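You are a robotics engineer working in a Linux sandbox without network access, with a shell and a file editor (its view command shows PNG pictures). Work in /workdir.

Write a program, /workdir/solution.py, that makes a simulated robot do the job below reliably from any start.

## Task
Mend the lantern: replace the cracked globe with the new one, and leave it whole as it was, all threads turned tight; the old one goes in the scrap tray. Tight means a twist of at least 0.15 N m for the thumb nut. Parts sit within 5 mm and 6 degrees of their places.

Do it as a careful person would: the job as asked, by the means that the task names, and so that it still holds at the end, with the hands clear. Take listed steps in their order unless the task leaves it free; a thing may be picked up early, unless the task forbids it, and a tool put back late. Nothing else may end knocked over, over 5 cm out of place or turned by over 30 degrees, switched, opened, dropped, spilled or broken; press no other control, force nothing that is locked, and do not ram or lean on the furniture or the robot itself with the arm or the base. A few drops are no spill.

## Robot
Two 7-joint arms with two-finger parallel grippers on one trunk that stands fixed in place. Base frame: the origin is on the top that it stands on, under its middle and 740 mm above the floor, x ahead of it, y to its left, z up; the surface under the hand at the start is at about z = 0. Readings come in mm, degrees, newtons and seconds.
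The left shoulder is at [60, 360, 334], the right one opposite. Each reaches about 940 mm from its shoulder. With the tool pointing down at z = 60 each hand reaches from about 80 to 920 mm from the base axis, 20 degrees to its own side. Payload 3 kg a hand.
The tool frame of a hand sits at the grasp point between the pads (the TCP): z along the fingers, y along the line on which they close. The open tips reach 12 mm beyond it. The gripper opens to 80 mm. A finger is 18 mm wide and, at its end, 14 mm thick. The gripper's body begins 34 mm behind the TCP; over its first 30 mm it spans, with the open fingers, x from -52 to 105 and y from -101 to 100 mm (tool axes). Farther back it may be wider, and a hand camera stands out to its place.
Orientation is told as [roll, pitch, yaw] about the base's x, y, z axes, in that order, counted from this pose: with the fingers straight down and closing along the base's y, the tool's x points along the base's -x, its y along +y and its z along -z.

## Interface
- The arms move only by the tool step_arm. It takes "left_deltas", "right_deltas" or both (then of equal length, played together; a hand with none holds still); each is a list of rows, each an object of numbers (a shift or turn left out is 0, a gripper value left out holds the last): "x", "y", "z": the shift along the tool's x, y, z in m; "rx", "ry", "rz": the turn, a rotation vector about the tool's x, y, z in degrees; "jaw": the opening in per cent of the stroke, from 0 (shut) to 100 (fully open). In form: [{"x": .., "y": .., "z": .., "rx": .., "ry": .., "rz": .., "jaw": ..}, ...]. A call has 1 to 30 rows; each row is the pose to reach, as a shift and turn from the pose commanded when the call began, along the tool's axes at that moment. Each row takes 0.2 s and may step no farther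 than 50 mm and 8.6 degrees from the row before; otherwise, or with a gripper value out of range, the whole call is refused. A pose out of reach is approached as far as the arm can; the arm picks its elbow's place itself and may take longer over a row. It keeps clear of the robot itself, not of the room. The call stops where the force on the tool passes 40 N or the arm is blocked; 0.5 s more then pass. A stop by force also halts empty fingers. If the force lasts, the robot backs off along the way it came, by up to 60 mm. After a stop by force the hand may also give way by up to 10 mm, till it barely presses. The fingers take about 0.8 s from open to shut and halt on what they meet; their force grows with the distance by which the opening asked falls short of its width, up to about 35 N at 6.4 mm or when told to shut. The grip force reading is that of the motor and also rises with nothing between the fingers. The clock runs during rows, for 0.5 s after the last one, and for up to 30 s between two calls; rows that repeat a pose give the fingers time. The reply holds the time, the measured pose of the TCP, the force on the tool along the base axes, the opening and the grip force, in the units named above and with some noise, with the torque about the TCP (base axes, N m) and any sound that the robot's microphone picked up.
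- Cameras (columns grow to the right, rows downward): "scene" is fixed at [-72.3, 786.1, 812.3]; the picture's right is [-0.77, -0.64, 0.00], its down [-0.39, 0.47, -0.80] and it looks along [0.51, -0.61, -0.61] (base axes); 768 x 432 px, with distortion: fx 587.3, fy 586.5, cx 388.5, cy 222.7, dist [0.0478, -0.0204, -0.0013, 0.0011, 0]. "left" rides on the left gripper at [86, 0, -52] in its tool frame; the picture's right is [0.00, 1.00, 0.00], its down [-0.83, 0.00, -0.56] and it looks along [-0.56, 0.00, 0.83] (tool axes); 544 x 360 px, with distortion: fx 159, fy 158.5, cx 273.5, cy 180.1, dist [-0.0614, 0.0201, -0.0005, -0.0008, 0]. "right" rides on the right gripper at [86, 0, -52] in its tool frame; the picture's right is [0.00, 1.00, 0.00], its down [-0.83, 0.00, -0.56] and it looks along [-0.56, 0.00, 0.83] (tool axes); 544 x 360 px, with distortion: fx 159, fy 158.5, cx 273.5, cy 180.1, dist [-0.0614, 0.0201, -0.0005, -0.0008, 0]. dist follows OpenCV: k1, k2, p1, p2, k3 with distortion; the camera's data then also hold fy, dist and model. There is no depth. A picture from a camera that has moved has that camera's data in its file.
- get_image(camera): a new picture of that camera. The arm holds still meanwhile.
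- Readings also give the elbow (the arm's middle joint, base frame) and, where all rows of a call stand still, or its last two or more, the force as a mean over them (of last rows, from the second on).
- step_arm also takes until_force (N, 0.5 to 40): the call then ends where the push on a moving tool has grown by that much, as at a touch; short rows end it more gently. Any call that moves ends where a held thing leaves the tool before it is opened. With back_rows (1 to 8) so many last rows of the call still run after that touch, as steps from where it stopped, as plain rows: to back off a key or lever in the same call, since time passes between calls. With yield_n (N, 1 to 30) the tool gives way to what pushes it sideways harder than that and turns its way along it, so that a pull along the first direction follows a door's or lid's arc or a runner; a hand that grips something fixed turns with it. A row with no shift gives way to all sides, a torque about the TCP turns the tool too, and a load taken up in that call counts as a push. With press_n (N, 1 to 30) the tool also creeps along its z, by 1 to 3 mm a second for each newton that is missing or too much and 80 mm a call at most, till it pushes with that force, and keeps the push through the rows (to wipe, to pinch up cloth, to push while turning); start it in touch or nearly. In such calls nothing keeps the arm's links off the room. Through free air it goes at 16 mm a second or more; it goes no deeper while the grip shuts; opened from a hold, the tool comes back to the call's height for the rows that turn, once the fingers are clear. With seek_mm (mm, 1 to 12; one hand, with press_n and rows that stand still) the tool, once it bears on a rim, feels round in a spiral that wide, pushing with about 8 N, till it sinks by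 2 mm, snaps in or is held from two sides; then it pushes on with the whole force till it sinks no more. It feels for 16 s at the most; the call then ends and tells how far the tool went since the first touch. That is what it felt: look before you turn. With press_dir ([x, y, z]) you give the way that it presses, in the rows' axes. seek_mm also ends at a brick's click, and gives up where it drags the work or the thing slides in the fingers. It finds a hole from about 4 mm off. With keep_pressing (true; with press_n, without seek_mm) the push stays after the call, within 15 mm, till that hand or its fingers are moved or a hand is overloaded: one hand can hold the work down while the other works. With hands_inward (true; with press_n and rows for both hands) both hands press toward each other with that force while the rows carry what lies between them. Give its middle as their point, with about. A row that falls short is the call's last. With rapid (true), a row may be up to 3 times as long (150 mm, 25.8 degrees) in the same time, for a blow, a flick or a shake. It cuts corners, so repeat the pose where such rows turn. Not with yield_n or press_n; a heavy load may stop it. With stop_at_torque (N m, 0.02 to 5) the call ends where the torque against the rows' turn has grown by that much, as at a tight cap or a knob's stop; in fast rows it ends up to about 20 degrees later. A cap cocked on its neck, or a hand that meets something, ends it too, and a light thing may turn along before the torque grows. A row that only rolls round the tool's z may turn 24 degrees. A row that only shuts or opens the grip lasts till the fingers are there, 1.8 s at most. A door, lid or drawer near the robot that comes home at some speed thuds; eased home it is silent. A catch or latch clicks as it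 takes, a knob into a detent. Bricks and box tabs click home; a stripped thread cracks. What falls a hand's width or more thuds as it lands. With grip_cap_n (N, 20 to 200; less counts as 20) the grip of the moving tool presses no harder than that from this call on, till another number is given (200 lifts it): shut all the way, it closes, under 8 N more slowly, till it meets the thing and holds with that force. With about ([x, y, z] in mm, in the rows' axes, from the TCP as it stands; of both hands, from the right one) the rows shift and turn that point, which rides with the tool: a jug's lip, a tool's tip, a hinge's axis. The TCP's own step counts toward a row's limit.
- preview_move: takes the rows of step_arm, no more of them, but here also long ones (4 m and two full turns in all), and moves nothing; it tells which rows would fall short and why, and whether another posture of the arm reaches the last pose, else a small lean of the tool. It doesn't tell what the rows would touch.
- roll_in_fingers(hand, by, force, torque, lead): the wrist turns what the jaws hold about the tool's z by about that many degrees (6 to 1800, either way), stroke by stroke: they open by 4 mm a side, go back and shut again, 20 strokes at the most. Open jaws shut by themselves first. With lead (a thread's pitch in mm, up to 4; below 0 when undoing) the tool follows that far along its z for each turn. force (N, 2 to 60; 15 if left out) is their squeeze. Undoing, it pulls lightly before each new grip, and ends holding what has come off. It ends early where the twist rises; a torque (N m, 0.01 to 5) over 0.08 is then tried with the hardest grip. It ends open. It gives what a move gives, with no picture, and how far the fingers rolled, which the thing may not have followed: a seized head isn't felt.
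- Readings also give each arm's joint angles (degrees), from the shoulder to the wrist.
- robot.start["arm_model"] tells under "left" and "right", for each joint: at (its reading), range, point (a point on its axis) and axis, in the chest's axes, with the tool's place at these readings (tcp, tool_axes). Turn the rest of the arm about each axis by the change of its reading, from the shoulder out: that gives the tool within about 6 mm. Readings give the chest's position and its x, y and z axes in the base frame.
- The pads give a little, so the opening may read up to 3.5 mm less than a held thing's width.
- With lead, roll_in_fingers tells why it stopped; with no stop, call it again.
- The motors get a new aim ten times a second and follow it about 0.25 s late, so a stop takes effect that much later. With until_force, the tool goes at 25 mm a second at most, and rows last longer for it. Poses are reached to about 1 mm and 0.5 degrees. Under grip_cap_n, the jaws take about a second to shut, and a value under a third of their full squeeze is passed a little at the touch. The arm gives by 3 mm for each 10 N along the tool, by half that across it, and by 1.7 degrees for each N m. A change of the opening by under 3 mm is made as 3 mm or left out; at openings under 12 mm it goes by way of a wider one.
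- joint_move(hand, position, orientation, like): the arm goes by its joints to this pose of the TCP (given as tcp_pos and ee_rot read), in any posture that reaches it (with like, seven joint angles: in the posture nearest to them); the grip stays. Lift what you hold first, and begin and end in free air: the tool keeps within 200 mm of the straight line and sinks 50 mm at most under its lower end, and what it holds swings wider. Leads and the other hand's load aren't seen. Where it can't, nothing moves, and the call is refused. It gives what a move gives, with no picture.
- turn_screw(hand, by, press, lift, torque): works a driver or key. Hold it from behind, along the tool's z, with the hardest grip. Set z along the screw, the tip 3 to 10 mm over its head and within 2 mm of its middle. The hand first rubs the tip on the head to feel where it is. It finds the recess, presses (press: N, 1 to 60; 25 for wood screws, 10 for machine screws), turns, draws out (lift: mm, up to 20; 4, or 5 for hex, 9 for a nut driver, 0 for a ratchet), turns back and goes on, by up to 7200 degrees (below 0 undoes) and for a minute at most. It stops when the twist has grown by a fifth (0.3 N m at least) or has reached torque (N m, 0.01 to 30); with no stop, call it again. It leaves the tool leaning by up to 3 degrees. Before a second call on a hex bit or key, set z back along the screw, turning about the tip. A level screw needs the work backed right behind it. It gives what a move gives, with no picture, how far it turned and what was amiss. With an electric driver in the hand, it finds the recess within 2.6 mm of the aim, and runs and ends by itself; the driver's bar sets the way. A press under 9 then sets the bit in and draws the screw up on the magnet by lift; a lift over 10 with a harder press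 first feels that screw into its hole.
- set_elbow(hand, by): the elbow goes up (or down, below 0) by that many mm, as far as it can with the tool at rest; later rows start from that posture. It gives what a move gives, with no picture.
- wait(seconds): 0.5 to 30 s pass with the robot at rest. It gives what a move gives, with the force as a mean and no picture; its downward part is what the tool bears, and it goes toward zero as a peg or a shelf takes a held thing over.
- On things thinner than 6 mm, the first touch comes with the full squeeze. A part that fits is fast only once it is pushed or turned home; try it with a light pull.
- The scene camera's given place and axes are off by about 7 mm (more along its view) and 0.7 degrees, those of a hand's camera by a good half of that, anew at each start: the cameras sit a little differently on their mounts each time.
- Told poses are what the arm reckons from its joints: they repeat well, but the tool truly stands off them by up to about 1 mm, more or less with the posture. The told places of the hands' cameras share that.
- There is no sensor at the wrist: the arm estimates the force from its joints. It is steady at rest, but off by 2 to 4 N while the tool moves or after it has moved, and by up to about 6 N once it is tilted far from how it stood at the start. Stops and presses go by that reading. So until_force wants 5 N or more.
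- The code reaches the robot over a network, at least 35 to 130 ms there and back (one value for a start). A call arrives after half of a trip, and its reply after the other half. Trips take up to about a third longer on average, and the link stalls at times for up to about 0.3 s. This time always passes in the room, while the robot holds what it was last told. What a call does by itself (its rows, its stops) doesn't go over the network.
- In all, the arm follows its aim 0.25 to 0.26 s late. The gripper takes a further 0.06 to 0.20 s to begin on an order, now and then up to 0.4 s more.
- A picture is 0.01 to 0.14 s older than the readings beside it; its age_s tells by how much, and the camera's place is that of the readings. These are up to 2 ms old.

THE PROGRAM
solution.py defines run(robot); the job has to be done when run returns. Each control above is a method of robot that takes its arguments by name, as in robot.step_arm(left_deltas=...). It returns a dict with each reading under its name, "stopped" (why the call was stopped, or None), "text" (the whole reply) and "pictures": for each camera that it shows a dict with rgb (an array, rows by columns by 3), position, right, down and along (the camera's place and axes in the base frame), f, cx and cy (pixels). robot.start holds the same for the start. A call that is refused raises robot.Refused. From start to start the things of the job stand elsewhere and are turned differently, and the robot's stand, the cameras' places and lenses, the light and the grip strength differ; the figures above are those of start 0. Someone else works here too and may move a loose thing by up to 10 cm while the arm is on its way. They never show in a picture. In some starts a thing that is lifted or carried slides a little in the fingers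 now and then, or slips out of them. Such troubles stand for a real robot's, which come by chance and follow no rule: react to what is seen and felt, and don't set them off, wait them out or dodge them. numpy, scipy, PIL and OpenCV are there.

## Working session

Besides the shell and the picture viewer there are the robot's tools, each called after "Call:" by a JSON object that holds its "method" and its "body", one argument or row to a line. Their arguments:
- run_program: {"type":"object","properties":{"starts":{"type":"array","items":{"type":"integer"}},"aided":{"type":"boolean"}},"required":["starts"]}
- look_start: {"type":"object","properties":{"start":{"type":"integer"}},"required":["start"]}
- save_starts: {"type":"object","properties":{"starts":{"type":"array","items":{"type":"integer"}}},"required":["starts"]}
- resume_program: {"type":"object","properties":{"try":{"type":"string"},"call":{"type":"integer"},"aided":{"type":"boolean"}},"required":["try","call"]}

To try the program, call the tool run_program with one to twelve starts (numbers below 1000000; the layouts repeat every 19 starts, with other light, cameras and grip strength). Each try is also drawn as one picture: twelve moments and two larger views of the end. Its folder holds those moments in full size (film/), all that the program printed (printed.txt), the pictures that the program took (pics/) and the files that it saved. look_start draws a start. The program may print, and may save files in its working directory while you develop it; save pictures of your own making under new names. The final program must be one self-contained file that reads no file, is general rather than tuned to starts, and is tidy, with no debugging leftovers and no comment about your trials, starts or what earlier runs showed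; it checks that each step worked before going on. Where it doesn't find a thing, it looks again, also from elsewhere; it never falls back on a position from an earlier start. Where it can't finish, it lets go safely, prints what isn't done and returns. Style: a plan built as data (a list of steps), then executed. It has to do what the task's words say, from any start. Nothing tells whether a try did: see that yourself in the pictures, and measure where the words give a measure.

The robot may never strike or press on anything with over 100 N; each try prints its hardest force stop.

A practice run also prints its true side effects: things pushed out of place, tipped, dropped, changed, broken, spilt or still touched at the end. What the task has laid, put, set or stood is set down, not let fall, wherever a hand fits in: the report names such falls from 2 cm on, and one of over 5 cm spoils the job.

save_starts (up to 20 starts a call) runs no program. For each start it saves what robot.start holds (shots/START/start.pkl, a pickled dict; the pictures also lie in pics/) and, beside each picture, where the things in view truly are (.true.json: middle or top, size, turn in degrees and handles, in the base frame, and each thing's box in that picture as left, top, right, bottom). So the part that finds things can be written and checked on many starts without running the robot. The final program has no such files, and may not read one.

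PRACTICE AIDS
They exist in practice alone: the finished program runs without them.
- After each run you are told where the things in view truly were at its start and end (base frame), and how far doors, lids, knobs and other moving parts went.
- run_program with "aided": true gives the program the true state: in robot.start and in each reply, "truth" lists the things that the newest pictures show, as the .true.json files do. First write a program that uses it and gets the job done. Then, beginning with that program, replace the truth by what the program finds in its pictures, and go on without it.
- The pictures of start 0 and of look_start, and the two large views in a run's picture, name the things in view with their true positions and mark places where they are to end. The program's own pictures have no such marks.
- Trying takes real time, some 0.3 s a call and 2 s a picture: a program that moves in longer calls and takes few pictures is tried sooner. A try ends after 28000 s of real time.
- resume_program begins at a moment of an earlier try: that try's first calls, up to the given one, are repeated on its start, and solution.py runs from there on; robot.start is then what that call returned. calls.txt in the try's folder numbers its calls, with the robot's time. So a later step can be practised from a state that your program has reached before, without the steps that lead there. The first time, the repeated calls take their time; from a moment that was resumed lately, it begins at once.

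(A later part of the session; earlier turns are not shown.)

```bash
cd /workdir; cat src/d_plan.py
```

```text
# ---------------------------------------------------------------- routes

TRAVEL_HEIGHT = 400.0
BACK_OFF = 70.0
AZIMUTHS = np.arange(0.0, 360.0, 15.0)
AMPLE = np.repeat([30.0, 12.0, 40.0], [len(Chain.HAND), 4, 9])   # gaps for the hand, the fingers and the forearm
GOOD_ROOM, LEAST_ROOM = 0.3, -0.1
# Shapes of a carry: the share of the way that slopes, the least height of the rest, and the cost.
ARCS = np.array([[0.4, 0, 0], [0, 0, 0.03], [0, 240, 0.2]])


@dataclass(frozen=True)
class Route:
    """Poses to go through. Its room to joint limits and to what stands about is 1 if ample, 0 if none."""
    way: np.ndarray = None
    posture: np.ndarray = None   # joint angles at the first pose
    room: float = -np.inf
    merit: float = -np.inf
    hold: Hold = None
    goal: np.ndarray = None


def best_route(routes):
    return max(routes, key=lambda route: route.merit, default=Route())


def free_lift(lie):
    """How far a part has to rise from here before it may go sideways."""
    if on_lantern(lie.foot):
        return max(ROD_TOP + 26 - lie.foot[2], 0.0)
    return 48.0 if lie.lean < 10 else 80.0


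def outside(across, above):
    """Distance from a cylinder, given those from its side and its top; below 0 inside."""
    return np.hypot(across.clip(0), above.clip(0)) + np.maximum(across, above).clip(max=0)


class Routes:
    """Finds ways for the arm."""

    def __init__(self, chain, world):
        self.chain, self.world = chain, world
        self.failed = []   # grasps that did not work out

    def clearance(self, q, part, hold, working):
        """Room round the arm and what it holds. A hand that is `working` on the lantern may come near it."""
        world = self.world
        centres, radii = self.chain.spheres(q, part.opening if part else 80.0)
        heights, forearm = centres[..., 2], np.arange(len(radii)) >= len(radii) - 9
        gaps = np.minimum(outside(world.room_at(centres), heights - FIXED_HEIGHT), world.wall - centres[..., 0])
        gaps[:, forearm] = np.minimum(gaps, heights)[:, forearm]
        room, lowest = ((gaps - radii) / AMPLE).min(1), (heights - radii).min()
        if hold:
            tcp, tool, _, _ = self.chain.forward(q)
            foot = tcp + tool @ hold.foot - UP * part.shape.radius * apart(tool @ hold.axis, UP)[:, None]
            room = np.minimum(room, outside(world.room_at(foot) - part.shape.radius, foot[:, 2] - FIXED_HEIGHT) / 15)
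            lowest = min(lowest, foot[:, 2].min())
        for index, post in enumerate(np.array([(*post, 0) for post in OWN_POSTS] + world.posts(without=part))):
            radius, top, bottom = post[2:]
            if top < lowest - 40:
                continue
            gaps = outside(apart(centres, post) - radius, np.maximum(heights - top, bottom - heights)) - radii
            gaps /= AMPLE if top > 45 else AMPLE.clip(max=15)
            hand = gaps[:, ~forearm].min(1)
            if hold:
                hand = np.minimum(hand, outside(apart(foot, post) - radius - part.shape.radius, foot[:, 2] - top) / 15)
            if not (working and apart(post, world.lantern) < 1):
                room = np.minimum(room, hand)
            if index:
                room = np.minimum(room, gaps[:, forearm].min(1))
        return room

    def follow(self, q, ways, part=None, hold=None, working=False):
        """Follow ways (n by k by 5) from postures q. Returns room, degrees of joint travel, last postures."""
        room, travel = np.ones(len(q)), np.zeros(len(q))
        for a, b in zip(ways.transpose(1, 0, 2)[:-1], ways.transpose(1, 0, 2)[1:]):
            count = int(np.ceil(max(np.linalg.norm((b - a)[:, :3], axis=1).max() / 45,
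                                    np.abs(b - a)[:, 3:].max() / 14, 1)))
            for k in range(1, count + 1):
                new, miss = self.chain.reach(q, a + (b - a) * k / count, 3)
                travel += np.abs(new - q).max(1)
                q, margin = new, self.chain.margin_ahead(q, new)
                room = np.minimum.reduce([room, (margin - 4) / 22 - 2 * (miss > 4), (q[:, 3] - 32) / 20,
                                          self.clearance(q, part, hold, working)])
        return room, travel, q

    def posture(self, pose, now):
        """A posture for a pose in free air, not far from the present one."""
        _, q = self.chain.postures(pose[None])
        if not len(q):
            raise Trouble("a lookout is out of reach")
        return q[(self.chain.margin(q).clip(max=25) * 8 - np.abs(q[:, 2]) - np.abs(q - now).max(1) / 3).argmax()]

    def escape(self, q, pose):
        """The end of the slanting way up that has the most room."""
        shifts = grid((-80, 0, 80), (-80, 0, 80), [0], (-25, 0, 25), (0, -pose[4])).reshape(-1, 5)
        ways = np.stack(np.broadcast_arrays(pose, at_height(pose + shifts, TRAVEL_HEIGHT)), 1)
        room, _, last = self.follow(np.tile(q, (len(ways), 1)), ways)
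        return ways[(room + self.clearance(last, None, None, False).clip(max=4) / 10).argmax(), 1]

    def circuit(self, spot, stations):
        """The best way down to a spot and through stations (distance, turn, tilt) that point at it."""
        poses = [drawn_back(make_pose(spot, AZIMUTHS + turn, tilt), distance) for distance, turn, tilt in stations]
        ways = np.stack([at_height(poses[0], TRAVEL_HEIGHT), *poses, at_height(poses[-1], TRAVEL_HEIGHT)], 1)
        index, q = self.chain.postures(ways[:, 0])
        if not len(q):
            return Route()
        room, travel, _ = self.follow(q, ways[index])
        merit = room - (travel + np.abs(q[:, 2])) / 1000
        return best_route(map(Route, ways[index], q, room, merit))

    def carries(self, hold, q, starts, goals, turn):
        """Ways on from lifted poses to set the part down at one of the goals, best turned by `turn`.

        Returns for each the index of its start, the way, the goal, its room and its cost.
        """
        part, working = hold.part, on_lantern(goals[0])
        keeps_turn = working and part.period and turn is not None
        turns = np.arange(-360.0, 361.0, 30.0) + (wrap(turn) if keeps_turn else 0)
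        *picks, by = grid(range(len(q)), range(len(goals)), range(len(ARCS)),
                          turns[np.abs(turns) <= 270]).reshape(-1, 4).T
        index, choice, arc = np.array(picks, int)
        first, goal, (slope, least, arc_cost) = starts[index], np.array(goals)[choice], ARCS[arc].T
        down = hold.down_on(goal, first[:, 3] + by)
        over, back = raised(down, free_lift(standing(goals[0]))), drawn_back(down, BACK_OFF)
        top = np.maximum.reduce([first[:, 2], over[:, 2], least])
        vias = [at_height(end + (slope * (end[:, 2] < top))[:, None] * (other - end), top)
                for end, other in ((first, over), (over, first))]
        ways = np.stack([first, *vias, over, down, back, at_height(back, TRAVEL_HEIGHT)], 1)
        room, travel, last = self.follow(q[index], ways[:, :4], part, hold)
        room_down, _, last = self.follow(last, ways[:, 3:5], part, hold, working)
        room_away, _, _ = self.follow(last, ways[:, 4:], part, None, working)
        cost = travel / 1000 + arc_cost + 0.15 * choice + hold.landing[0] / 25
        if not hold.lands_upright:   # the hand will have to lean both ways there to stand it up
            leans = np.stack([make_pose(down[:, :3], down[:, 3], tilt) for tilt in (down[:, 4], -25, 50)], 1)
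            cost += 1 - self.follow(last, leans, part)[0].clip(-1)
        if keeps_turn:
            cost += 0.9 * (np.abs(wrap((by - turn) * 360 / part.period)) > 1)
        return index, ways, goal, np.minimum.reduce([room, room_down, room_away]), cost

    def way_out(self, grasp, lie):
        """Where a part is taken first: straight up, or back along the fingers from beside something tall."""
        world, back = self.world, 0.0
        if not (on_lantern(lie.foot) or world.in_tray(lie.foot)):
            back = BACK_OFF * (min(apart(lie.foot, world.lantern) - 64, world.room_at(lie.foot)) < 90)
        return at_height(drawn_back(grasp, back), grasp[..., 2] + free_lift(lie))

    def carry(self, hold, q, start, goals, turn):
        """The best way on with a part in the hand."""
        lifted = self.way_out(start, hold.lie(start[:3], tool_axes(*start[3:])))
        _, _, q = self.follow(q[None], np.array([[start, lifted]]))
        _, ways, goal, room, cost = self.carries(hold, q, lifted[None], goals, turn)
        best = (room - cost - 10 * (room < LEAST_ROOM)).argmax()
        return Route(ways[best], q[0], room[best], room[best] - cost[best], hold, goal[best])

    def fetch(self, part, lie, goals, turn=None, azimuths=AZIMUTHS, tilt=None, short=0.0):
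        """The best way to a part, from one of the azimuths, that also leads on to one of the goals."""
        tilt = part.tilt if tilt is None else tilt
        hold = Hold.planned(part, lie, azimuths[0], tilt, short)
        grasp = hold.pose(lie.foot, azimuths, tilt)
        near = drawn_back(grasp, BACK_OFF)
        ways = np.stack([at_height(near, TRAVEL_HEIGHT), near, grasp, self.way_out(grasp, lie)], 1)
        index, q = self.chain.postures(ways[:, 0])
        if not len(q):
            return Route()
        ways = ways[index]
        room, travel, last = self.follow(q, ways, part, working=on_lantern(lie.foot))
        if room.max() < LEAST_ROOM:
            return Route()
        cost = (travel / 4 + np.abs(q[:, 2])) / 1000
        for failed in self.failed:
            cost += 0.4 * (np.abs(wrap(ways[:, 2] - failed)).max(1) < 20)
        keep = np.argsort(cost - room)[:24 // len(goals)]
        index, _, goal, room_on, cost_on = self.carries(hold, last[keep], ways[keep, -1], goals, turn)
        index = keep[index]
        room = np.minimum(room[index], room_on)
        merit = room - cost[index] - cost_on - 10 * (room < LEAST_ROOM)
        best = merit.argmax()
        return Route(ways[index[best]], q[index[best]], room[best], merit[best], hold, goal[best])

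    def rescue(self, part, lie):
        """The best way to take a part that is tipped or hemmed in, so as to stand it on an open spot.

        A small one that lies too close to something for that is taken anyhow, and put down as it lay.
        """
        world, goals = self.world, self.spots(part, 200)[:3]
        lump = standing(world.surface(lie.at(part.shape.height / 2)))
        if on_lantern(lump.foot):   # the rod beside it has to stay out of the fingers
            return self.fetch(part, lump, goals, None, bearing(lump.foot - world.lantern) + np.array([0.0, 180.0]))
        tilts = (-28.0, -10.0, 10.0, 30.0, 40.0, 50.0) + (SIDE_TILT,) * bool(part.tilt)
        sides = bearing(lie.axis) + np.array([[0.0], [180.0]]) if lie.on_side else [AZIMUTHS]
        ends = [lie] + [Lie(lie.at(part.shape.height), -lie.axis)] * (part.two_way and lie.on_side)
        route = best_route(self.fetch(part, either, goals, None, azimuths, tilt)
                           for either, azimuths, tilt in product(ends, sides, tilts))
        if route.room < GOOD_ROOM / 2 and not part.tilt:
            goals = [goal for goal in goals if apart(goal, lump.foot) > 50] or goals
            anyhow = best_route(self.fetch(part, lump, goals, None, AZIMUTHS, tilt, short)
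                                for tilt, short in product(tilts, (0.0, 6.0)))
            if anyhow.room > route.room + 0.1:
                return anyhow
        return route

    def spots(self, part, wished, shunned=()):
        """Free spots within easy reach, the best first: near the lantern, but `wished` away from anything tall."""
        world = self.world
        posts = world.posts(without=part) + [(*spot[:2], 30, 90, 0) for spot in (world.tray, *shunned)]
        posts += [(*last[:2], 100, other.shape.height, 0) for other, last in world.lost.items() if last is not None]
        to_tall, to_low = world.free - 20, np.inf
        for post in np.array(posts, float):
            gaps = apart(CELLS, post) - post[2]
            if post[3] > 45:
                to_tall = np.minimum(to_tall, gaps)
            else:
                to_low = np.minimum(to_low, gaps)
        lack = np.maximum((150 if part.tilt else 120) - to_tall, part.shape.radius + 40 - to_low)
        stretch = np.abs(apart(CELLS, self.chain.shoulder) - 520) - 110
        faults = 25 * lack.clip(0) + 4 * (wished - to_tall).clip(0) + 2 * stretch.clip(0) + apart(CELLS, world.lantern)
        return peaks(-faults, 4, 110, -faults.min() - 350)

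    def parking(self, part, *shunned):
        return self.spots(part, 0, shunned)
```

```bash
cd /workdir; cat src/g_job.py
```

```text
# ---------------------------------------------------------------- the job

IDLE_POSTURE = np.array([42.0, 0, -95, 105, 0, 75, 0])   # the left arm, out of the way
LOOKOUTS = np.array([[350, -60, 480, 180, 25], [330, -270, 430, 190, 25], [620, -330, 430, 260, 25],
                     [600, -10, 430, 100, 25], [320, 150, 430, 170, 25]], float)
LOOKOUT_SHIFTS = [[0, 0, 0, 0, 0], [-30, 30, 0, 15, 0], [10, -40, 0, -15, 0]]
# Stations of a close look at a spot: distance, turn, tilt.
ROUND_THE_LANTERN = [(330, 0, 0), (290, 90, 0), (330, 180, 0)]
ROUND_A_PART = [np.array([(distance, k * turn, tilt) for k in range(3)], float)
                for distance, turn, tilt in ((80, 90, 0), (90, 45, 25), (120, 30, 45), (150, 90, 0), (170, 20, 60),
                                             (110, 10, -20), (140, 10, 35), (240, 20, 0))]
FEELING_ROUND = [np.zeros(3)] + [radius * heading(first + angle) for radius, first in ((1.25, 45), (2.5, 0))
                                 for angle in (0, 180, 90, 270)]
TIGHT = 0.25   # N m; the task asks for 0.15 at least
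TRIES = 10


class Job:
    def __init__(self, robot):
        self.robot = robot
        self.arm = Arm(robot, "right")
        self.camera = Camera(np.zeros(6))
        self.world = World()
        self.routes = Routes(self.arm.chain, self.world)
        self.shifts = cycle(LOOKOUT_SHIFTS)
        self.hold = None
        # How far a part is turned from how it sat on the lantern; while it is held, less the hand's azimuth.
        self.turns = dict.fromkeys(self.world.stack, 0.0)

    # The steps of the plan.

    def make_room(self):
        Arm(self.robot, "left").swing_to(IDLE_POSTURE)

    def look_round(self):
        """Find everything afresh."""
        world, shift = self.world, next(self.shifts)
        views = [self.look_from(pose + shift) for pose in LOOKOUTS]
        world.find_lantern(views)
        world.find_tray(views)
        if not self.camera.mount.any():
            world.map_table(views)
            self.calibrate(views)
            world.find_tray(views)
            world.map_table(views)
        for view in views:
            world.note_missing(view)
        for view in views:
            view.hide_part(world.lantern_shape(), standing(world.lantern))
            for part, lie in world.loose.items():
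                view.hide_part(part.shape, lie)
        for part in list(world.lost):
            self.search(part, views)
        if not world.background:
            for view in views:
                view.hide_part(NEW_GLOBE.shape, world.lie(NEW_GLOBE))
            world.background = views

    def set_aside(self, part):
        self.bring(part, partial(self.routes.parking, part))

    def scrap(self, part):
        world = self.world
        if not world.in_tray(world.lie(part).at(part.shape.height / 2)):
            self.bring(part, lambda: [world.tray + UP * TRAY_FLOOR])

    def fit(self, part):
        self.bring(part, lambda: [self.world.lantern + UP * part.seat])

    def tighten(self, part):
        world = self.world
        if part not in world.stack:
            self.fit(part)
        self.glance()
        self.reach(self.routes.fetch(part, world.lie(part), [world.lie(part).foot]))
        tight = self.roll("torque asked for", by=1800, lead=1.0, torque=TIGHT)
        self.back_off(part)
        views = self.look_over(world.lantern, ROUND_THE_LANTERN)
        if not (self.find_on_lantern(part, views, NUT_HOME, within=1.5) and tight):
            self.fit(part)
            raise Trouble("it did not run down tight")

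    def look_it_over(self):
        self.look_round()
        self.scrap(OLD_GLOBE)
        self.rise()

    # Looking.

    def look(self):
        return View(self.robot.get_image(camera=self.arm.hand)["pictures"][self.arm.hand], self.arm, self.camera)

    def look_from(self, pose):
        self.travel(self.routes.posture(pose, self.arm.joints))
        return self.look()

    def look_over(self, spot, *circuits):
        """Views of a spot from the first of the circuits that has room."""
        for stations in circuits:
            route = self.routes.circuit(spot, stations)
            if route.room > GOOD_ROOM:
                self.travel(route.posture)
                views = []
                for pose in route.way[1:-1]:
                    self.arm.move(pose, step=40, opening=80)
                    views.append(self.look())
                return views
        raise Trouble("there is no room for a close look")

    def calibrate(self, views):
        """Find the camera's true place on the hand: all views then agree on where the lantern stands."""
        world = self.world
        match = Match(views + self.look_over(world.lantern, ROUND_THE_LANTERN), world.lantern_shape(),
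                      standing(world.lantern))
        spread, reaches = [5, 5, 0, 0, 0, 4, 4, 6, 0.5, 0.5, 0.5], (12, 10, 8, 8, 6, 6, 4, 4, 3, 3, 2, 1.5, 1.5)
        tries = np.array([match.refine(depth * np.eye(11)[7], spread, reaches) for depth in (-5, 0, 5)])
        best = tries[match.scores(tries).argmax()]
        lie, score = match.result(best)
        if score < SURE:
            raise Trouble("the views of the lantern do not agree")
        world.lantern, self.camera.mount = lie.foot, best[5:]

    def glance(self):
        self.check(self.look_from(LOOKOUTS[0]))

    def check(self, view):
        gone = self.world.note_missing(view)
        if gone:
            raise Trouble(f"the {gone[0]} is not where it was")

    def search(self, part, views):
        """Look closely wherever the views hint at a lost part, till there is no doubt."""
        world, last = self.world, self.world.lost[part]
        spots = world.likely_spots(views, part)
        if last is not None:
            for spot in (*world.tray_halves(), world.lantern):   # there its colour gives no hint
                spots.insert(0 if apart(last, spot) < 80 else 2, spot)
        found = []
        for spot in spots:
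            with suppress(Trouble):
                found.append(self.inspect_lantern(part) if spot is world.lantern else self.inspect(part, spot))
            if best_of(found)[1] > BEYOND_DOUBT:
                break
        self.note(part, *best_of(found))

    def inspect_lantern(self, part):
        """How the part sits on the rod or, the nut, lies on the cap, if it does, and the score."""
        views = self.look_over(self.world.lantern, ROUND_THE_LANTERN)
        found = [self.match_on_lantern(part, views, part.seat)]
        if part == NUT and found[0][1] < BEYOND_DOUBT:
            found.append(self.world.match_any_lie(views, part, self.world.lantern))
        return best_of(found)

    def inspect(self, part, spot):
        """How the part lies about a spot, if it is there, and the score."""
        circuits = [stations + [part.shape.height, 0, 0] for stations in ROUND_A_PART]
        return self.world.match_any_lie(self.look_over(spot, *circuits), part, spot)

    def note(self, part, lie, score):
        if score < SURE:
            if part in self.world.loose:
                self.world.lose(part, self.world.lie(part).foot)
            raise Trouble(f"the {part.name} is not in sight")
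        self.world.place(part, lie)

    def match_on_lantern(self, part, views, expected, within=3.5):
        """How a part sits on the rod, and the score. A height near the expected one is taken as that."""
        world, last = self.world, self.world.lost.get(part, self.world.lantern)
        world.place(part, standing(world.lantern + UP * expected))
        try:
            world.follow_lantern(views)
            height, score = world.match_on_rod(views, part, expected)
        finally:
            world.lose(part, last)
        return standing(world.lantern + UP * (expected if abs(height - expected) < within else height)), score

    def find_on_lantern(self, part, views, expected, within=3.5):
        """Find a part on the rod. Returns whether it sits at the expected height."""
        self.note(part, *self.match_on_lantern(part, views, expected, within))
        return abs(self.world.stack[part] - expected) < within

    def find_again(self, part):
        """Correct a part's place by one close view. Returns how far its middle is from where it was thought."""
        world, lie, middle = self.world, self.world.lie(part), part.shape.height / 2
        if part in world.stack:
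            self.find_on_lantern(part, [self.look()], lie.foot[2])
        else:
            self.note(part, *world.match_lie([self.look()], part, lie.at(part.patch[1]), [lie.axis]))
        return world.lie(part).at(middle) - lie.at(middle)

    def watch_hold(self):
        """See whether the part has slid down or outward in the fingers. Returns the view."""
        arm, part, view = self.arm, self.hold.part, self.look()
        if arm.width < 8:
            raise Slipped("it is no longer in the fingers")
        match = Match([view], part.shape, self.hold.lie(arm.tcp, arm.axes), upright_basis(heading(arm.pose[3])))
        slides = product(range(0, 11, 2), (0, 2.5, 5) if part.tilt else (0,))
        tries = np.array([match.refine(np.pad([-down, 0.0, -out], (0, 8)), [0.5, 0.7, 0.7], (2, 1.5))
                          for down, out in slides])
        scores = match.scores(tries)
        if scores.max() > scores[0] + 0.17:
            self.hold = Hold.of(part, match.result(tries[scores.argmax()])[0], arm.tcp, arm.axes)
        view.hide_part(part.shape, self.hold.lie(arm.tcp, arm.axes))
        return view

    # Handling.

    def rise(self):
        arm = self.arm
        if arm.tcp[2] < TRAVEL_HEIGHT - 5 and arm.try_move(at_height(arm.pose, TRAVEL_HEIGHT), step=45):
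            arm.move(self.routes.escape(arm.joints, arm.pose), step=20)

    def travel(self, posture):
        self.rise()
        if np.abs(posture - self.arm.joints).max() > 1:
            self.arm.swing_to(posture)

    def bring(self, part, goals, may_clear=True):
        """Take a part to one of its goals. One that is tipped or hemmed in is first stood on a free spot."""
        world, routes = self.world, self.routes
        self.glance()
        for _ in range(6):
            lie = world.lie(part)
            astray = part in world.loose and (lie.lean > 10 or on_lantern(lie.foot))
            usual = Route() if astray else routes.fetch(part, lie, goals(), self.turn_home(part))
            rescue = Route() if usual.room > GOOD_ROOM or part in world.stack else routes.rescue(part, lie)
            neighbour = may_clear and max(usual.room, rescue.room) < 0 and world.neighbour(part)
            if neighbour:
                self.bring(neighbour, partial(routes.parking, neighbour, lie.foot), may_clear=False)
            elif rescue.room > usual.room + GOOD_ROOM:
                self.take(rescue, 8, part.opening - 3)
                self.note(part, *self.inspect(part, self.put([rescue.goal])))
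            else:
                self.take(usual, part.width - 3.5, part.width + 3.5)
                return self.confirm(part, self.put(goals()))
        raise Trouble(f"the {part.name} does not stand")

    def confirm(self, part, goal):
        if not on_lantern(goal):
            self.note(part, *self.world.match_lie([self.look()], part, goal, [UP]))
        elif not self.find_on_lantern(part, [self.look()], part.seat, within=4.2):
            raise Trouble(f"the {part.name} does not sit down")

    def turn_home(self, part, azimuth=0.0):
        return -self.turns[part] - azimuth if part in self.turns else None

    def reach(self, route):
        """Bring the open fingers round a part, by where a close view shows it."""
        if route.room < LEAST_ROOM:
            raise Trouble("there is no room for the arm")
        arm, world, part = self.arm, self.world, route.hold.part
        grasp = route.way[2]
        self.routes.failed.append(grasp)
        self.travel(route.posture)
        self.check(self.look())
        for back, allowed in ((BACK_OFF, 15), (40, 4)):
            before = world.lie(part)
            arm.move(drawn_back(grasp, back), step=40, opening=part.opening)
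            shift = self.find_again(part)
            if np.linalg.norm(shift) > allowed:
                raise Trouble(f"the {part.name} has moved")
            swing = wrap(bearing(world.lie(part).axis) - bearing(before.axis)) * before.on_side
            middle = before.at(part.shape.height / 2)
            grasp = make_pose(middle + shift + turned(grasp[:3] - middle, swing), grasp[3] + swing, grasp[4])
        if not arm.try_move(grasp, step=5, until_force=8):
            arm.settle(grasp)
        if np.linalg.norm(arm.tcp - grasp[:3]) > 3:
            raise Trouble(f"something is in the way to the {part.name}")

    def roll(self, outcome, **turning):
        """Turn the nut in the fingers until the arm reports the outcome."""
        for _ in range(6):
            stopped = self.arm.call("roll_in_fingers", hand=self.arm.hand, force=30, **turning)
            if stopped:
                return outcome in stopped
        return False

    def unscrew(self):
        """Free the nut. At the very top of its thread, a light pull or a short turn and a pull will do."""
        arm = self.arm
        if self.world.stack[NUT] > NUT.seat - 1.5:
            arm.jaws(0)
            for _ in range(4):
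                start = arm.pose
                if not arm.try_move(raised(start, 8), step=2, until_force=6):
                    return
                arm.move(start)
                arm.try_move(start + [0, 0, 0, 20, 0], stop_at_torque=0.15)
        if not self.roll("come off", by=-1800, lead=-1.0):
            raise Trouble("the thumb nut does not come off")

    def take(self, route, narrowest, widest):
        self.reach(route)
        arm, world, part = self.arm, self.world, route.hold.part
        if part == NUT and part in world.stack:
            self.unscrew()
        arm.jaws(0)
        if not narrowest < arm.width < widest:
            arm.jaws(part.opening)
            world.lose(part, world.lie(part).foot)
            raise Trouble(f"the fingers did not close on the {part.name}")
        self.hold = route.hold
        self.routes.failed.clear()
        world.drop(part)
        if part in self.turns:
            self.turns[part] -= arm.pose[3]

    def put(self, goals):
        """Carry what is held to the best of the goals, set it down and back off. Returns that goal."""
        arm, world, part = self.arm, self.world, self.hold.part
        start, lie = arm.pose, self.hold.lie(arm.tcp, arm.axes)
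        route = self.routes.carry(self.hold, arm.joints, start, goals, self.turn_home(part, start[3]))
        if route.room < LEAST_ROOM or on_lantern(lie.foot) and arm.try_move(route.way[0], step=5, until_force=12):
            self.lay_down()
            raise Trouble(f"the {part.name} cannot be taken away")
        arm.move(*route.way[:4])
        view, goal, azimuth = self.watch_hold(), route.goal, route.way[4, 3]
        if on_lantern(goal) or world.in_tray(goal):
            self.check(view)
        if on_lantern(goal):
            self.slide_on(azimuth)
        else:
            self.set_down(goal, azimuth)
        self.release(goal)
        self.back_off(part)
        return goal

    def press_down(self, goal, azimuth, slack):
        """Lower the part, slowly at the end, until it bears. Returns whether it is within `slack` of its goal."""
        arm, down = self.arm, self.hold.down_on(goal, azimuth)
        deepest = raised(down, -10 if on_lantern(goal) else -45)
        if on_lantern(goal):
            arm.settle(at_height(down, arm.tcp[2]))
        for force in (6, 9):
            caught = arm.tcp[2] > down[2] + 7 and arm.try_move(raised(down, 5), step=5, until_force=force)
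            if not (caught or arm.try_move(deepest, step=2, until_force=force)):
                raise Trouble(f"there is nothing under the {self.hold.part.name}")
            if arm.tcp[2] < down[2] + (slack if force > 6 else 2):
                return True
        return False

    def set_down(self, goal, azimuth):
        part = self.hold.part
        if not self.press_down(goal, azimuth, part.shape.height - part.tip + 4):   # it may have slid that far
            self.world.avoided.append(goal)
            raise Trouble(f"something is in the way under the {part.name}")

    def slide_on(self, azimuth):
        """Lower the part onto the lantern; where it catches, look again and try a little to the side."""
        world, part = self.world, self.hold.part
        for offset in FEELING_ROUND:
            if self.press_down(world.lantern + UP * part.seat + offset, azimuth, part.slack):
                return
            self.arm.move(raised(self.arm.pose, 8))
            view = self.watch_hold()
            with suppress(Trouble):
                world.follow_lantern([view])
        raise Trouble(f"the {part.name} does not go on")

    def lay_down(self):
        """Lower what is held onto whatever is under it, and let it go."""
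        self.arm.try_move(at_height(self.arm.pose, 0), step=5, until_force=6)
        self.release(self.arm.tcp)

    def release(self, spot):
        part, self.hold = self.hold.part, None
        self.world.lose(part, spot)
        if part in self.turns:
            self.turns[part] += self.arm.pose[3]
        self.arm.jaws(part.opening)

    def back_off(self, part):
        self.arm.move(drawn_back(self.arm.pose, BACK_OFF), step=20, opening=part.opening)

    # When things go wrong.

    def free_hand(self):
        """Set aside what is held, and go up."""
        if self.hold:
            self.put(self.routes.parking(self.hold.part))
        self.rise()
        self.arm.jaws(80)

    def note_slip(self):
        if self.hold:
            self.release(self.arm.tcp)
            self.arm.call("wait", seconds=3)

    def attempt(self, action, *parts):
        """Do one step; after any trouble, take stock and try again."""
        for count in range(TRIES):
            try:
                try:
                    if count:
                        self.free_hand()
                        self.look_round()
                    action(self, *parts)
                    return True
                except Slipped:
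                    self.note_slip()
                    raise
            except Trouble as trouble:
                print(f"  trouble: {trouble}")
        return False

    def let_go(self):
        """Leave the hand empty and clear, as gently as can be."""
        with suppress(Trouble):
            self.free_hand()
        with suppress(Trouble):
            if self.hold:
                self.lay_down()
            self.rise()


PLAN = [
    ("move the left arm out of the way", Job.make_room),
    ("find the lantern, the new globe and the scrap tray", Job.look_round),
    ("unscrew the thumb nut and set it aside", Job.set_aside, NUT),
    ("lift off the vent cap", Job.set_aside, CAP),
    ("lift off the shade", Job.set_aside, SHADE),
    ("lift off the globe guard", Job.set_aside, GUARD),
    ("put the cracked globe into the scrap tray", Job.scrap, OLD_GLOBE),
    ("fit the new globe", Job.fit, NEW_GLOBE),
    ("put the globe guard back", Job.fit, GUARD),
    ("put the shade back", Job.fit, SHADE),
    ("put the vent cap back", Job.fit, CAP),
    ("set the thumb nut on its thread", Job.fit, NUT),
    ("turn the thumb nut tight", Job.tighten, NUT),
    ("look the work over", Job.look_it_over),
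]


def run(robot):
    job = Job(robot)
    for index, (title, *step) in enumerate(PLAN):
        print(title)
        if not job.attempt(*step):
            job.let_go()
            print("Not done:", "; ".join(title for title, *_ in PLAN[index:]))
            return
    print("The lantern is mended.")
```

```bash
cd /workdir; cat h.py lg.sh t63.py t32.py src/x_old.py src/dev_log.py src/dev_rec.py; cat t21.py
```

```text
from off import *
import cv2,time,json
G=build('a_head','b_arm','c_parts','e_view','f_world','d_plan','g_job'); globals().update({k:v for k,v in G.items() if not k.startswith('__')})
PARTS={p.name:p for p in (NUT,CAP,SHADE,GUARD,NEW_GLOBE,OLD_GLOBE)}
def snap(run,i): return pickle.load(open(glob.glob(f'/workdir/runs/{run}/snap_{int(i):03d}_*')[0],'rb'))
def cam_of(run):
    d=pickle.load(open(sorted(glob.glob(f'/workdir/runs/{run}/snap_*'))[-1],'rb')); return Camera(d['mount'],d['wood'])
def V(d,cam=None): return View(d['pictures']['right'],fake_arm(d,G),cam or Camera(d['mount'],d['wood']))
R14=[f'014_start{s}' for s in (101,102,103,104,105,106,108,109,111,112)]
R15=[f'015_start{s}' for s in (102,103,104,105,106,109,111,112)]
def tagged(run,pat): return [pickle.load(open(f,'rb')) for f in sorted(glob.glob(f'/workdir/runs/{run}/snap_*{pat}*'))]
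#!/bin/sh
# lg.sh run from-pattern count
sed -n "/$2/,\$p" runs/$1/log.txt | grep -v "roll_in_fingers\|lantern seen" | sed 's/ q \[.*//; s/ F=.*w=/ w=/; s/ F \[.*//; s/  */ /g; s/\.0\b//g; s/; the commanded pose.*//; s/thumb nut/nut/g; s/globe guard/guard/g; s/lantern shade/shade/g; s/vent cap/cap/g; s/ yaw [-0-9.]*//' | cut -c1-${4:-150} | head -$3
from h import *
def world_of(run):
    cam=cam_of(run); ds=[snap(run,i) for i in range(5)]; vs=[V(d,cam) for d in ds]
    w=World(); w.lantern=snap(run,8)['lantern']; w.find_tray(vs); w.map_table(vs); return w,cam
def views_of(run,first,w,cam):
    vs=[V(snap(run,i),cam) for i in range(first,first+5)]
    for v in vs: v.hide_part(w.lantern_shape(),standing(w.lantern))
    return vs
def pic(m,top=1,pts=()):
    im=cv2.applyColorMap((np.nan_to_num(m)/top*255).clip(0,255).astype(np.uint8),cv2.COLORMAP_JET)[...,::-1].copy()
    im[np.isnan(m)]=60
    im=cv2.resize(im[::-1,::-1],None,fx=2,fy=2,interpolation=cv2.INTER_NEAREST)
    for p in pts:
        i,j=World.cell(np.array(p,float)); cv2.circle(im,(int((m.shape[1]-1-j)*2),int((m.shape[0]-1-i)*2)),14,(255,255,255),1)
    return im
if __name__=='__main__':
    run='027_start312'; w,cam=world_of(run); ims=[]
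    for first,p in ((0,(175,23)),(14,(233,-10)),(19,(233,-10)),(24,(233,-10))):
        vs=views_of(run,first,w,cam); m=votes(vs,'grey',41,17); m[w.free<15]=np.nan
        ims.append(pic(m,0.6,[p])); print(m[World.cell(np.array(p,float))])
    sheet(ims,2)
from t21 import *
rng=np.random.default_rng(int(sys.argv[1])); RP=list(G['OWN_POSTS'])
def prepared(s,part):
    w,R=world(s)
    for p in (NUT,CAP,SHADE,GUARD):
        if p is part: break
        w.place(p,standing(R.parking(p)[0]))
    w.drop(part); return w,R
def sample(s,part,w,R):
    park=R.parking(part)[0]
    for _ in range(1000):
        ax=[UP,-UP if 180 in part.leans else UP,heading(rng.uniform(0,360))][rng.choice(3,p=[.35,.25,.4])]
        lie0=resting(part,np.zeros(3),ax); mid=lie0.at(part.shape.height/2)*[1,1,0]
        pts=np.vstack([lie0.ring(r,h) for r,h in part.shape.circles])-mid
        u=max(0,rng.uniform(-.5,1)); c=w.lantern+(park-w.lantern)*u+heading(rng.uniform(0,360))*rng.uniform(0,230 if abs(ax[2])<.5 else 170)
        P=pts+c
        if w.room_at(P).min()>0 and all(apart(P,np.array(p)).min()>p[2] and apart(c,np.array(p))>p[2]+10 for p in w.posts() if p[4]<pts[:,2].max() and p[3]>0): break
    return Lie(lie0.foot-mid+c+UP*w.surface(c)[2],ax),c
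if __name__=='__main__':
  for n in range(int(sys.argv[2])):
    G['OWN_POSTS'][:]=RP
    s=rng.integers(19); part=[NUT,CAP,GUARD][n%3]; w,R=prepared(s,part)
    lie,c=sample(s,part,w,R); w.place(part,lie); t0=time.time(); out=[]
    L=Routes(Chain(pickle.load(open(f'shots/{s}/start.pkl','rb')),'left'),w); park=R.parking(part); L.parking=lambda p:park
    for X in (R,L):
        look=max(X.circuit(c,st+[part.shape.height,0,0]).room for st in ROUND_A_PART)
        r=X.rescue(part,lie); out.append(f'look {look:.1f} room {r.room:.2f}')
        if look>0.3 and r.room>0.1: break
        G['OWN_POSTS'][:]=[(x,-y,a,b) for x,y,a,b in RP]
    print(s,part.name[-5:],f'lean {lie.lean:.0f}',c[:2].astype(int),'rel',(c-w.lantern)[:2].astype(int),f'd {apart(c,w.lantern):.0f} free {w.room_at(c):.0f}',' | '.join(out),f'{time.time()-t0:.0f}s',flush=True)

import random
_force=dict(on=False)
_rows=Arm.rows
def _rows2(self,rows,**o):
    if _force['on'] and sys._getframe(2).f_code.co_name=='move' and sys._getframe(3).f_code.co_name=='put' and len(rows)>4:
        _force['on']=False; rng=_force['rng']
        k=len(rows) if rng.random()<0.1 else rng.randrange(len(rows)//2,len(rows)); w=min(80,self.width+8)
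        rows=(rows+rows[-1:]*3)[:min(30,k+3)]; rows=[dict(r,jaw=w/0.8) if i>=max(0,min(k,27)-2) else r for i,r in enumerate(rows)]
        try: _rows(self,rows)
        except Slipped: pass
        print('   FORCED DROP at',self.pose); raise Slipped('forced')
    return _rows(self,rows,**o)
Arm.rows=_rows2
def _exp(robot):
    global TRIES
    TRIES=5
    job = Job(robot); _force['rng']=random.Random(str(robot.start['right_tcp_pos'])+'b')
    for title,*step in PLAN[:7]:
        part=step[1] if len(step)>1 else None
        print(title)
        _force['on']= part==OLD_GLOBE
        if not job.attempt(*step):
            print('GAVE UP',title,_true(part) if part else ''); return
        if part==GUARD:
            print('PROBE'); job.world.place(OLD_GLOBE,job.inspect_lantern(OLD_GLOBE)[0])
    print('mended')
_run=_exp

# ---- development logging
np.set_printoptions(precision=1,suppress=True,linewidth=200)
import time as _time
_R=None
def _true(part):
    t=_R.truth.get(part.name)
    return '' if t is None else f"true c={t['centre']} tilt {t['tilt']} yaw {t['yaw']}"
def _wrap(cls,name,after):
    f=getattr(cls,name)
    def g(self,*a,**k):
        r=f(self,*a,**k); after(self,r,*a,**k); return r
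    setattr(cls,name,g)
def _tagged(self):
    st=[]; f=sys._getframe(1)
    while f and len(st)<2:
        if f.f_code.co_name not in('look_from','<listcomp>','g','<lambda>'): st.append(f.f_code.co_name)
        f=f.f_back
    _R.tag='-'.join(st[::-1]); _R.extra=dict(mount=self.camera.mount,wood=self.camera.wood,lantern=self.world.lantern,hold=self.hold and (self.hold.part.name,self.hold.foot,self.hold.axis)); return _look(self)
_look=Job.look; Job.look=_tagged
_wrap(World,'match_lie',lambda s,r,v,p,near,ax: print(f"   [{_R.calls}|{_R.n-1}] lie {p.name} near {near[:2]} c={r[0].at(p.shape.height/2)} lean {r[0].lean:.0f} az {bearing(r[0].axis):.0f} score {r[1]:.2f}",_true(p)))
_wrap(World,'match_on_rod',lambda s,r,v,p,e: print(f"   [{_R.calls}|{_R.n-1}] rod {p.name} {s.lantern[:2]} h {r[0]:.1f} score {r[1]:.2f}",_true(p)))
_wrap(World,'note_lantern',lambda s,r,f,sc: (sc<0.45 or apart(f,s.lantern)>0.6) and print(f"   lantern seen {f[:2]} {sc:.2f}"))
_wrap(World,'note_missing',lambda s,r,v: r and print(f"   [{_R.calls}|{_R.n-1}] missing",r))
_wrap(World,'likely_spots',lambda s,r,v,p: print("   spots",p.name,[x[:2].tolist() for x in r],_true(p)))
_wrap(Job,'calibrate',lambda s,r,v: print("   mount",s.camera.mount,s.world.lantern,_true(NUT)))
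_wrap(Job,'press_down',lambda s,r,g,a,sl: print(f"   [{_R.calls}] down {g} {r} high {s.arm.tcp[2]-s.hold.down_on(g,a)[2]:.1f} F {s.arm.read('ft_force')}"))
_wrap(Routes,'carry',lambda s,r,*a: print(f"   [{_R.calls}] carry to {r.goal} room {r.room:.2f} az {r.way[0,3]:.0f}->{r.way[4,3]:.0f} tilt {r.way[0,4]:.0f}->{r.way[4,4]:.0f} level {r.hold.level:.0f}"))
_reach=Job.reach
def _reach2(self,route):
    if route.way is not None: print(f"   [{_R.calls}] reach {route.way[2]} room {route.room:.2f} q {route.posture.round()}")
    return _reach(self,route)
Job.reach=_reach2
_watch=Job.watch_hold
def _watch2(self):
    h=self.hold; v=_watch(self); p=h.part; t=_R.truth.get(p.name); c=self.hold.lie(self.arm.tcp,self.arm.axes).at(p.shape.height/2)
    if self.hold is not h: print(f"   [{_R.calls}|{_R.n-1}] SLID",self.hold.foot-h.foot,f"level {self.hold.level:.0f}")
    if t is not None and (np.abs(c-t['centre']).max()>2.5 or t['tilt']>2): print(f"   [{_R.calls}|{_R.n-1}] hold off",c-t['centre'],'tilt',t['tilt'])
    return v
Job.watch_hold=_watch2
_run=run
def run(robot):
    global _R
    _R=Recorder(robot); t=_time.process_time()
    try: _run(_R)
    except Exception:
        import traceback; print(traceback.format_exc()); raise
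    print('clock',_R.last['clock'],'cpu',round(_time.process_time()-t))
    L=open('log.txt').read(); builtins.print(L.count('trouble'),'troubles',L.count('slipped'),'slips',[l.strip()[:60] for l in L.split('\n') if 'Not done' in l or 'mended' in l or 'GAVE' in l])
# ---- development recorder
import pickle, sys, builtins
_log=open('log.txt','w')
def print(*a,**k): builtins.print(*a,**k,file=_log,flush=True)
class Recorder:
    def __init__(s, robot):
        s._r=robot; s.start=robot.start; s.Refused=robot.Refused; s.last=robot.start; s.n=0; s.tag=''; s.extra={}; s.truth={}; s.calls=0
        s._note(robot.start)
    def _note(s,rep):
        for t in rep.get('truth') or []: s.truth[t['name']]=t
    def __getattr__(s,name):
        def f(**kw):
            rep=getattr(s._r,name)(**kw); s._note(rep); s.calls+=1
            if name=='get_image':
                d={k:v for k,v in s.last.items() if k not in('pictures','truth','arm_model')}; d.update(rep); d['tag']=s.tag; d['call']=s.calls; d.update(getattr(s,'extra',{}))
                pickle.dump(d,open(f'snap_{s.n:03d}_{s.tag.replace(" ","-")}.pkl','wb')); s.n+=1
            else:
                s.last=rep
                tail=[l for l in rep['text'].split('chest axes')[1].split('\n')[1:] if l and 'head pan' not in l]
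                snd=[l for l in rep['text'].split('\n') if 'sound' in l or 'hear' in l]
                if (tail or snd or rep['stopped']) and not (name=='step_arm' and not snd and 'as much as was asked' in (rep['stopped'] or '')):
                    print(f"      [{s.calls}] t={rep['clock']} {name} p={rep['right_tcp_pos']} F={rep['right_ft_force']} M={rep['right_moment']} w={rep['right_gripper_width']}", [t[:130] for t in dict.fromkeys(tail+snd)])
            return rep
        return f
from h import *
def world(s):
    T={t['name']:t for c in ('left','right','scene') for t in json.load(open(f'shots/{s}/pics/000_{c}.true.json'))['things']}
    w=World(); w.lantern=np.array([*T['thumb nut']['centre'][:2],0.]); w.tray=np.array([*T['scrap']['top'][:2],0.]); w.tray_yaw=T['scrap']['yaw']
    w.place(NEW_GLOBE,standing([*T['new globe']['centre'][:2],0]))
    t=T.get('leaflet',dict(centre=[650,480,0],yaw=90)); L=turned(CELLS-t['centre'],-t['yaw']); table=~((np.abs(L[...,0])<225)&(np.abs(L[...,1])<110))&(CELLS[...,0]>10)&(CELLS[...,0]<745)&(CELLS[...,1]>-470)
    for c,r in (((0,0,0),95),((50,-350,0),125),((50,350,0),125)): table&=apart(CELLS,np.array(c))>r
    w.free=CELL*ndimage.distance_transform_edt(np.pad(table,1))[1:-1,1:-1]; w.wall=745
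    return w,Routes(Chain(pickle.load(open(f'shots/{s}/start.pkl','rb')),'right'),w)
if __name__=='__main__':
  for s in map(int,sys.argv[1:]):
    w,R=world(s); t0=time.time(); turns=dict.fromkeys(w.stack,0.); out=[]
    c=R.circuit(w.lantern,ROUND_THE_LANTERN); c2=max(R.circuit(w.lie(NEW_GLOBE).foot,st+[82,0,0]).room for st in ROUND_A_PART)
    for part,kind in [(NUT,'p'),(CAP,'p'),(SHADE,'p'),(GUARD,'p'),(OLD_GLOBE,'t'),(NEW_GLOBE,'f'),(GUARD,'f'),(SHADE,'f'),(CAP,'f'),(NUT,'f')]:
        goals=R.parking(part) if kind=='p' else [w.tray+UP*4] if kind=='t' else [w.lantern+UP*part.seat]
        lie=w.lie(part); r=R.fetch(part,lie,goals,-turns[part] if part in turns else None)
        q=R.follow(r.posture[None],r.way[None,:3],part,working=True)[2][0]; w.drop(part)
        c3=R.carry(r.hold,q,r.way[2],goals,-turns[part] if part in turns else None); by=c3.way[4,3]-c3.way[0,3]
        if part in turns: turns[part]+=by
        w.place(part,standing(c3.goal)); out.append(f"{c3.room:.2f}"+(f" t{wrap(turns[part]):.0f}" if kind=='f' and part.period and abs(wrap(turns[part]))>1 else ''))
    print(s,w.lantern[:2].astype(int),f'{c.room:.1f} {c2:.1f}',' | '.join(out),f'{time.time()-t0:.0f}s',flush=True)
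```

```bash
cd /workdir; ls runs/031_start329; tail -c 5000 runs/031_start329/log.txt | cut -c1-260; echo ------; grep -n "missing" runs/031_start334/log.txt | cut -c1-300
```

```text
calls.txt
film
film.png
log.txt
pics
printed.txt
snap_000_attempt-look_round.pkl
snap_001_attempt-look_round.pkl
snap_002_attempt-look_round.pkl
snap_003_attempt-look_round.pkl
snap_004_attempt-look_round.pkl
snap_005_calibrate-look_over.pkl
snap_006_calibrate-look_over.pkl
snap_007_calibrate-look_over.pkl
snap_008_inspect-look_over.pkl
snap_009_inspect-look_over.pkl
snap_010_inspect-look_over.pkl
snap_011_bring-glance.pkl
snap_012__reach2-reach.pkl
snap_013_reach-find_again.pkl
snap_014_reach-find_again.pkl
snap_015__watch2-watch_hold.pkl
snap_016_bring-confirm.pkl
snap_017_bring-glance.pkl
snap_018__reach2-reach.pkl
snap_019_reach-find_again.pkl
snap_020_reach-find_again.pkl
snap_021__watch2-watch_hold.pkl
snap_022_bring-confirm.pkl
snap_023_bring-glance.pkl
snap_024__reach2-reach.pkl
snap_025_reach-find_again.pkl
snap_026_reach-find_again.pkl
snap_027__watch2-watch_hold.pkl
snap_028_bring-confirm.pkl
snap_029_bring-glance.pkl
snap_030__reach2-reach.pkl
snap_031_reach-find_again.pkl
snap_032_reach-find_again.pkl
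snap_033__watch2-watch_hold.pkl
snap_034_bring-confirm.pkl
snap_035_inspect_lantern-look_over.pkl
snap_036_inspect_lantern-look_over.pkl
snap_037_inspect_lantern-look_over.pkl
snap_038_bring-glance.pkl
snap_039__reach2-reach.pkl
snap_040_reach-find_again.pkl
snap_041_reach-find_again.pkl
snap_042_attempt-look_round.pkl
snap_043_attempt-look_round.pkl
snap_044_attempt-look_round.pkl
snap_045_attempt-look_round.pkl
snap_046_attempt-look_round.pkl
snap_047_inspect-look_over.pkl
snap_048_inspect-look_over.pkl
snap_049_inspect-look_over.pkl
snap_050_inspect-look_over.pkl
snap_051_inspect-look_over.pkl
snap_052_inspect-look_over.pkl
snap_053_inspect_lantern-look_over.pkl
snap_054_inspect_lantern-look_over.pkl
snap_055_inspect_lantern-look_over.pkl
snap_056_inspect-look_over.pkl
snap_057_inspect-look_over.pkl
snap_058_inspect-look_over.pkl
snap_059_attempt-look_round.pkl
snap_060_attempt-look_round.pkl
snap_061_attempt-look_round.pkl
snap_062_attempt-look_round.pkl
snap_063_attempt-look_round.pkl
snap_064_inspect-look_over.pkl
snap_065_inspect-look_over.pkl
snap_066_inspect-look_over.pkl
snap_067_inspect-look_over.pkl
snap_068_inspect-look_over.pkl
snap_069_inspect-look_over.pkl
snap_070_inspect_lantern-look_over.pkl
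snap_071_inspect_lantern-look_over.pkl
snap_072_inspect_lantern-look_over.pkl
snap_073_inspect-look_over.pkl
snap_074_inspect-look_over.pkl
snap_075_inspect-look_over.pkl
solution.py
is still held']
   [44] carry to [485. -45.   0.] room 1.00 az 70->10 tilt -0->0 level 0
   [49] down [485. -45.   0.] True high -0.5 F [0.  0.6 3.4]
   [52|16] lie thumb nut near [485. -45.] c=[484.3 -44.7   7. ] lean 0 az 0 score 0.56 true c=[484.0, -45.0, 7.0] tilt 0 yaw -67.0
lift off the vent cap
   [55] reach [380.6 106.5 246.  315.    0. ] room 1.00 q [ 56.   1.  -1. 107.   0.  72. -80.]
   [59|19] rod vent cap [380.8 106.4] h 231.3 score 0.54 true c=[381.0, 105.0, 240.0] tilt 0 yaw -109.0
   [61|20] rod vent cap [380.9 106.4] h 231.4 score 0.52 true c=[381.0, 105.0, 240.0] tilt 0 yaw -109.0
   [67] carry to [ 495. -120.    0.] room 1.00 az -45->-75 tilt 0->0 level 0
   [72] down [ 495. -120.    0.] True high 0.9 F [1.6 1.1 2.6]
   [75|22] lie vent cap near [ 495. -120.] c=[ 495.3 -119.6    8.5] lean 0 az 0 score 0.65 true c=[496.0, -121.0, 9.0] tilt 0 yaw -140.0
lift off the shade
   [78] reach [380.9 106.4 233.5 285.    0. ] room 0.90 q [ 58.   1.  -3. 107.   0.  72. -50.]
   [82|25] rod lantern shade [381.  106.3] h 207.9 score 0.69 true c=[381.0, 105.0, 220.0] tilt 0 yaw -109.0
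   [84|26] rod lantern shade [381.  106.3] h 208.0 score 0.68 true c=[381.0, 105.0, 220.0] tilt 0 yaw -109.0
   [90] carry to [605. -65.   0.] room 1.00 az -75->-105 tilt -0->0 level 0
   [95] down [605. -65.   0.] True high 0.8 F [1.4 0.8 2.4]
   [98|28] lie lantern shade near [605. -65.] c=[603.5 -65.7  12. ] lean 0 az 0 score 0.72 true c=[604.0, -67.0, 12.0] tilt 0 yaw -139.0
lift off the globe guard
   [101] reach [383.1 104.1 219.  135.   65. ] room 1.00 q [ 30.   7.  -1. 111.  61.  91.  58.]
   lantern seen [380.4 107.5] 0.54
   [105|31] rod globe guard [380.7 106.9] h 118.2 score 0.60 true c=[381.0, 105.0, 167.0] tilt 0 yaw -109.0
   [107|32] rod globe guard [380.7 106.9] h 118.4 score 0.58 true c=[381.0, 105.0, 167.0] tilt 0 yaw -109.0
   [113] carry to [ 565. -195.    0.] room 1.00 az 135->105 tilt 65->65 level 65
   [119] down [ 565. -195.    0.] True high 1.0 F [-0.3  0.3  1.9]
   [122|34] lie globe guard near [ 565. -195.] c=[ 565.9 -195.5   48.8] lean 0 az 0 score 0.71 true c=[566.0, -196.0, 49.0] tilt 0 yaw -140.0
PROBE
   [130|37] rod cracked globe [380.7 106.7] h 117.7 score 0.47 true c=[381.0, 106.0, 159.0] tilt 0 yaw -109.0
put the cracked globe into the scrap tray
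   [133] reach [380.7 106.7 191.2 120.   65. ] room 1.00 q [ 32.  -4.  -0. 125.  69.  76.  62.]
   [137|40] rod cracked globe [380.8 106.8] h 117.7 score 0.46 true c=[381.0, 106.0, 159.0] tilt 0 yaw -109.0
   [139|41] rod cracked globe [380.9 106.6] h 117.9 score 0.41 true c=[381.0, 106.0, 159.0] tilt 0 yaw -109.0
   [145] carry to [ 376. -216.    4.] room 1.00 az 120->120 tilt 65->65 level 65
      [148] t=419.8 step_arm p=[376.2, -201.7, 150.4] F=[0.7, 0.8, 1.1] M=[-0.1, 0.01, 0.19] w=65.5 ['heard: thud']
   FORCED DROP at [ 376.2 -201.7  150.4  119.6   65.1]
  trouble: forced
   spots cracked globe [[755.0, 330.0], [760.0, 405.0], [355.0, -150.0], [750.0, 280.0], [750.0, 455.0]] true c=[372.0, -148.0, 71.0] tilt 0 yaw -111.0
   [169|49] lie cracked globe near [ 387.  -199.7] c=[ 391.2 -223.5   33.2] lean 90 az 144 score 0.14 true c=[372.0, -148.0, 71.0] tilt 0 yaw -111.0
   [169|49] lie cracked globe near [ 424.5 -247.4] c=[ 423.6 -234.6   29.2] lean 90 az -35 score 0.06 true c=[372.0, -148.0, 71.0] tilt 0 yaw -111.0
   [169|49] lie cracked globe near [ 357.8 -199.7] c=[ 359.4 -212.3   33.2] lean 90 az 148 score 0.09 true c=[372.0, -148.0, 71.0] tilt 0 yaw -111.0
   [177|52] lie cracked globe near [ 367.  -234.3] c=[ 344.1 -233.    45. ] lean 0 az 0 score 0.27 true c=[372.0, -148.0, 71.0] tilt 0 yaw -111.0
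   lantern seen [381.  106.7] 0.43
   [185|55] rod cracked globe [380.8 106.7] h 117.9 score 0.24 true c=[372.0, -148.0, 71.0] tilt 0 yaw -111.0
   [193|58] lie cracked globe near [ 355. -150.] c=[ 363.4 -149.7   45. ] lean 0 az 0 score 0.22 true c=[372.0, -148.0, 71.0] tilt 0 yaw -111.0
  trouble: the cracked globe is not in sight
   spots cracked globe [[765.0, 425.0], [360.0, -150.0], [765.0, 475.0]] true c=[372.0, -148.0, 71.0] tilt 0 yaw -111.0
   [212|66] lie cracked globe near [ 387.  -202.7] c=[ 406.  -202.7   45. ] lean 0 az 0 score 0.12 true c=[372.0, -148.0, 71.0] tilt 0 yaw -111.0
   [220|69] lie cracked globe near [ 367.  -237.3] c=[ 344.2 -233.8   45. ] lean 0 az 0 score 0.30 true c=[372.0, -148.0, 71.0] tilt 0 yaw -111.0
   lantern seen [380.7 106.7] 0.44
   [228|72] rod cracked globe [380.6 106.8] h 117.9 score 0.26 true c=[372.0, -148.0, 71.0] tilt 0 yaw -111.0
   [236|75] lie cracked globe near [ 360. -150.] c=[ 338.1 -148.    33.2] lean 90 az 174 score 0.11 true c=[372.0, -148.0, 71.0] tilt 0 yaw -111.0
   [236|75] lie cracked globe near [ 378.9 -151.9] c=[ 375.9 -149.3   33.2] lean 90 az -5 score 0.06 true c=[372.0, -148.0, 71.0] tilt 0 yaw -111.0
   [236|75] lie cracked globe near [ 297.3 -144. ] c=[ 304.4 -145.5   29.2] lean 90 az 175 score 0.08 true c=[372.0, -148.0, 71.0] tilt 0 yaw -111.0
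mended
clock 585.9 cpu 49
------
49:   [162|46] missing ['lantern']
```

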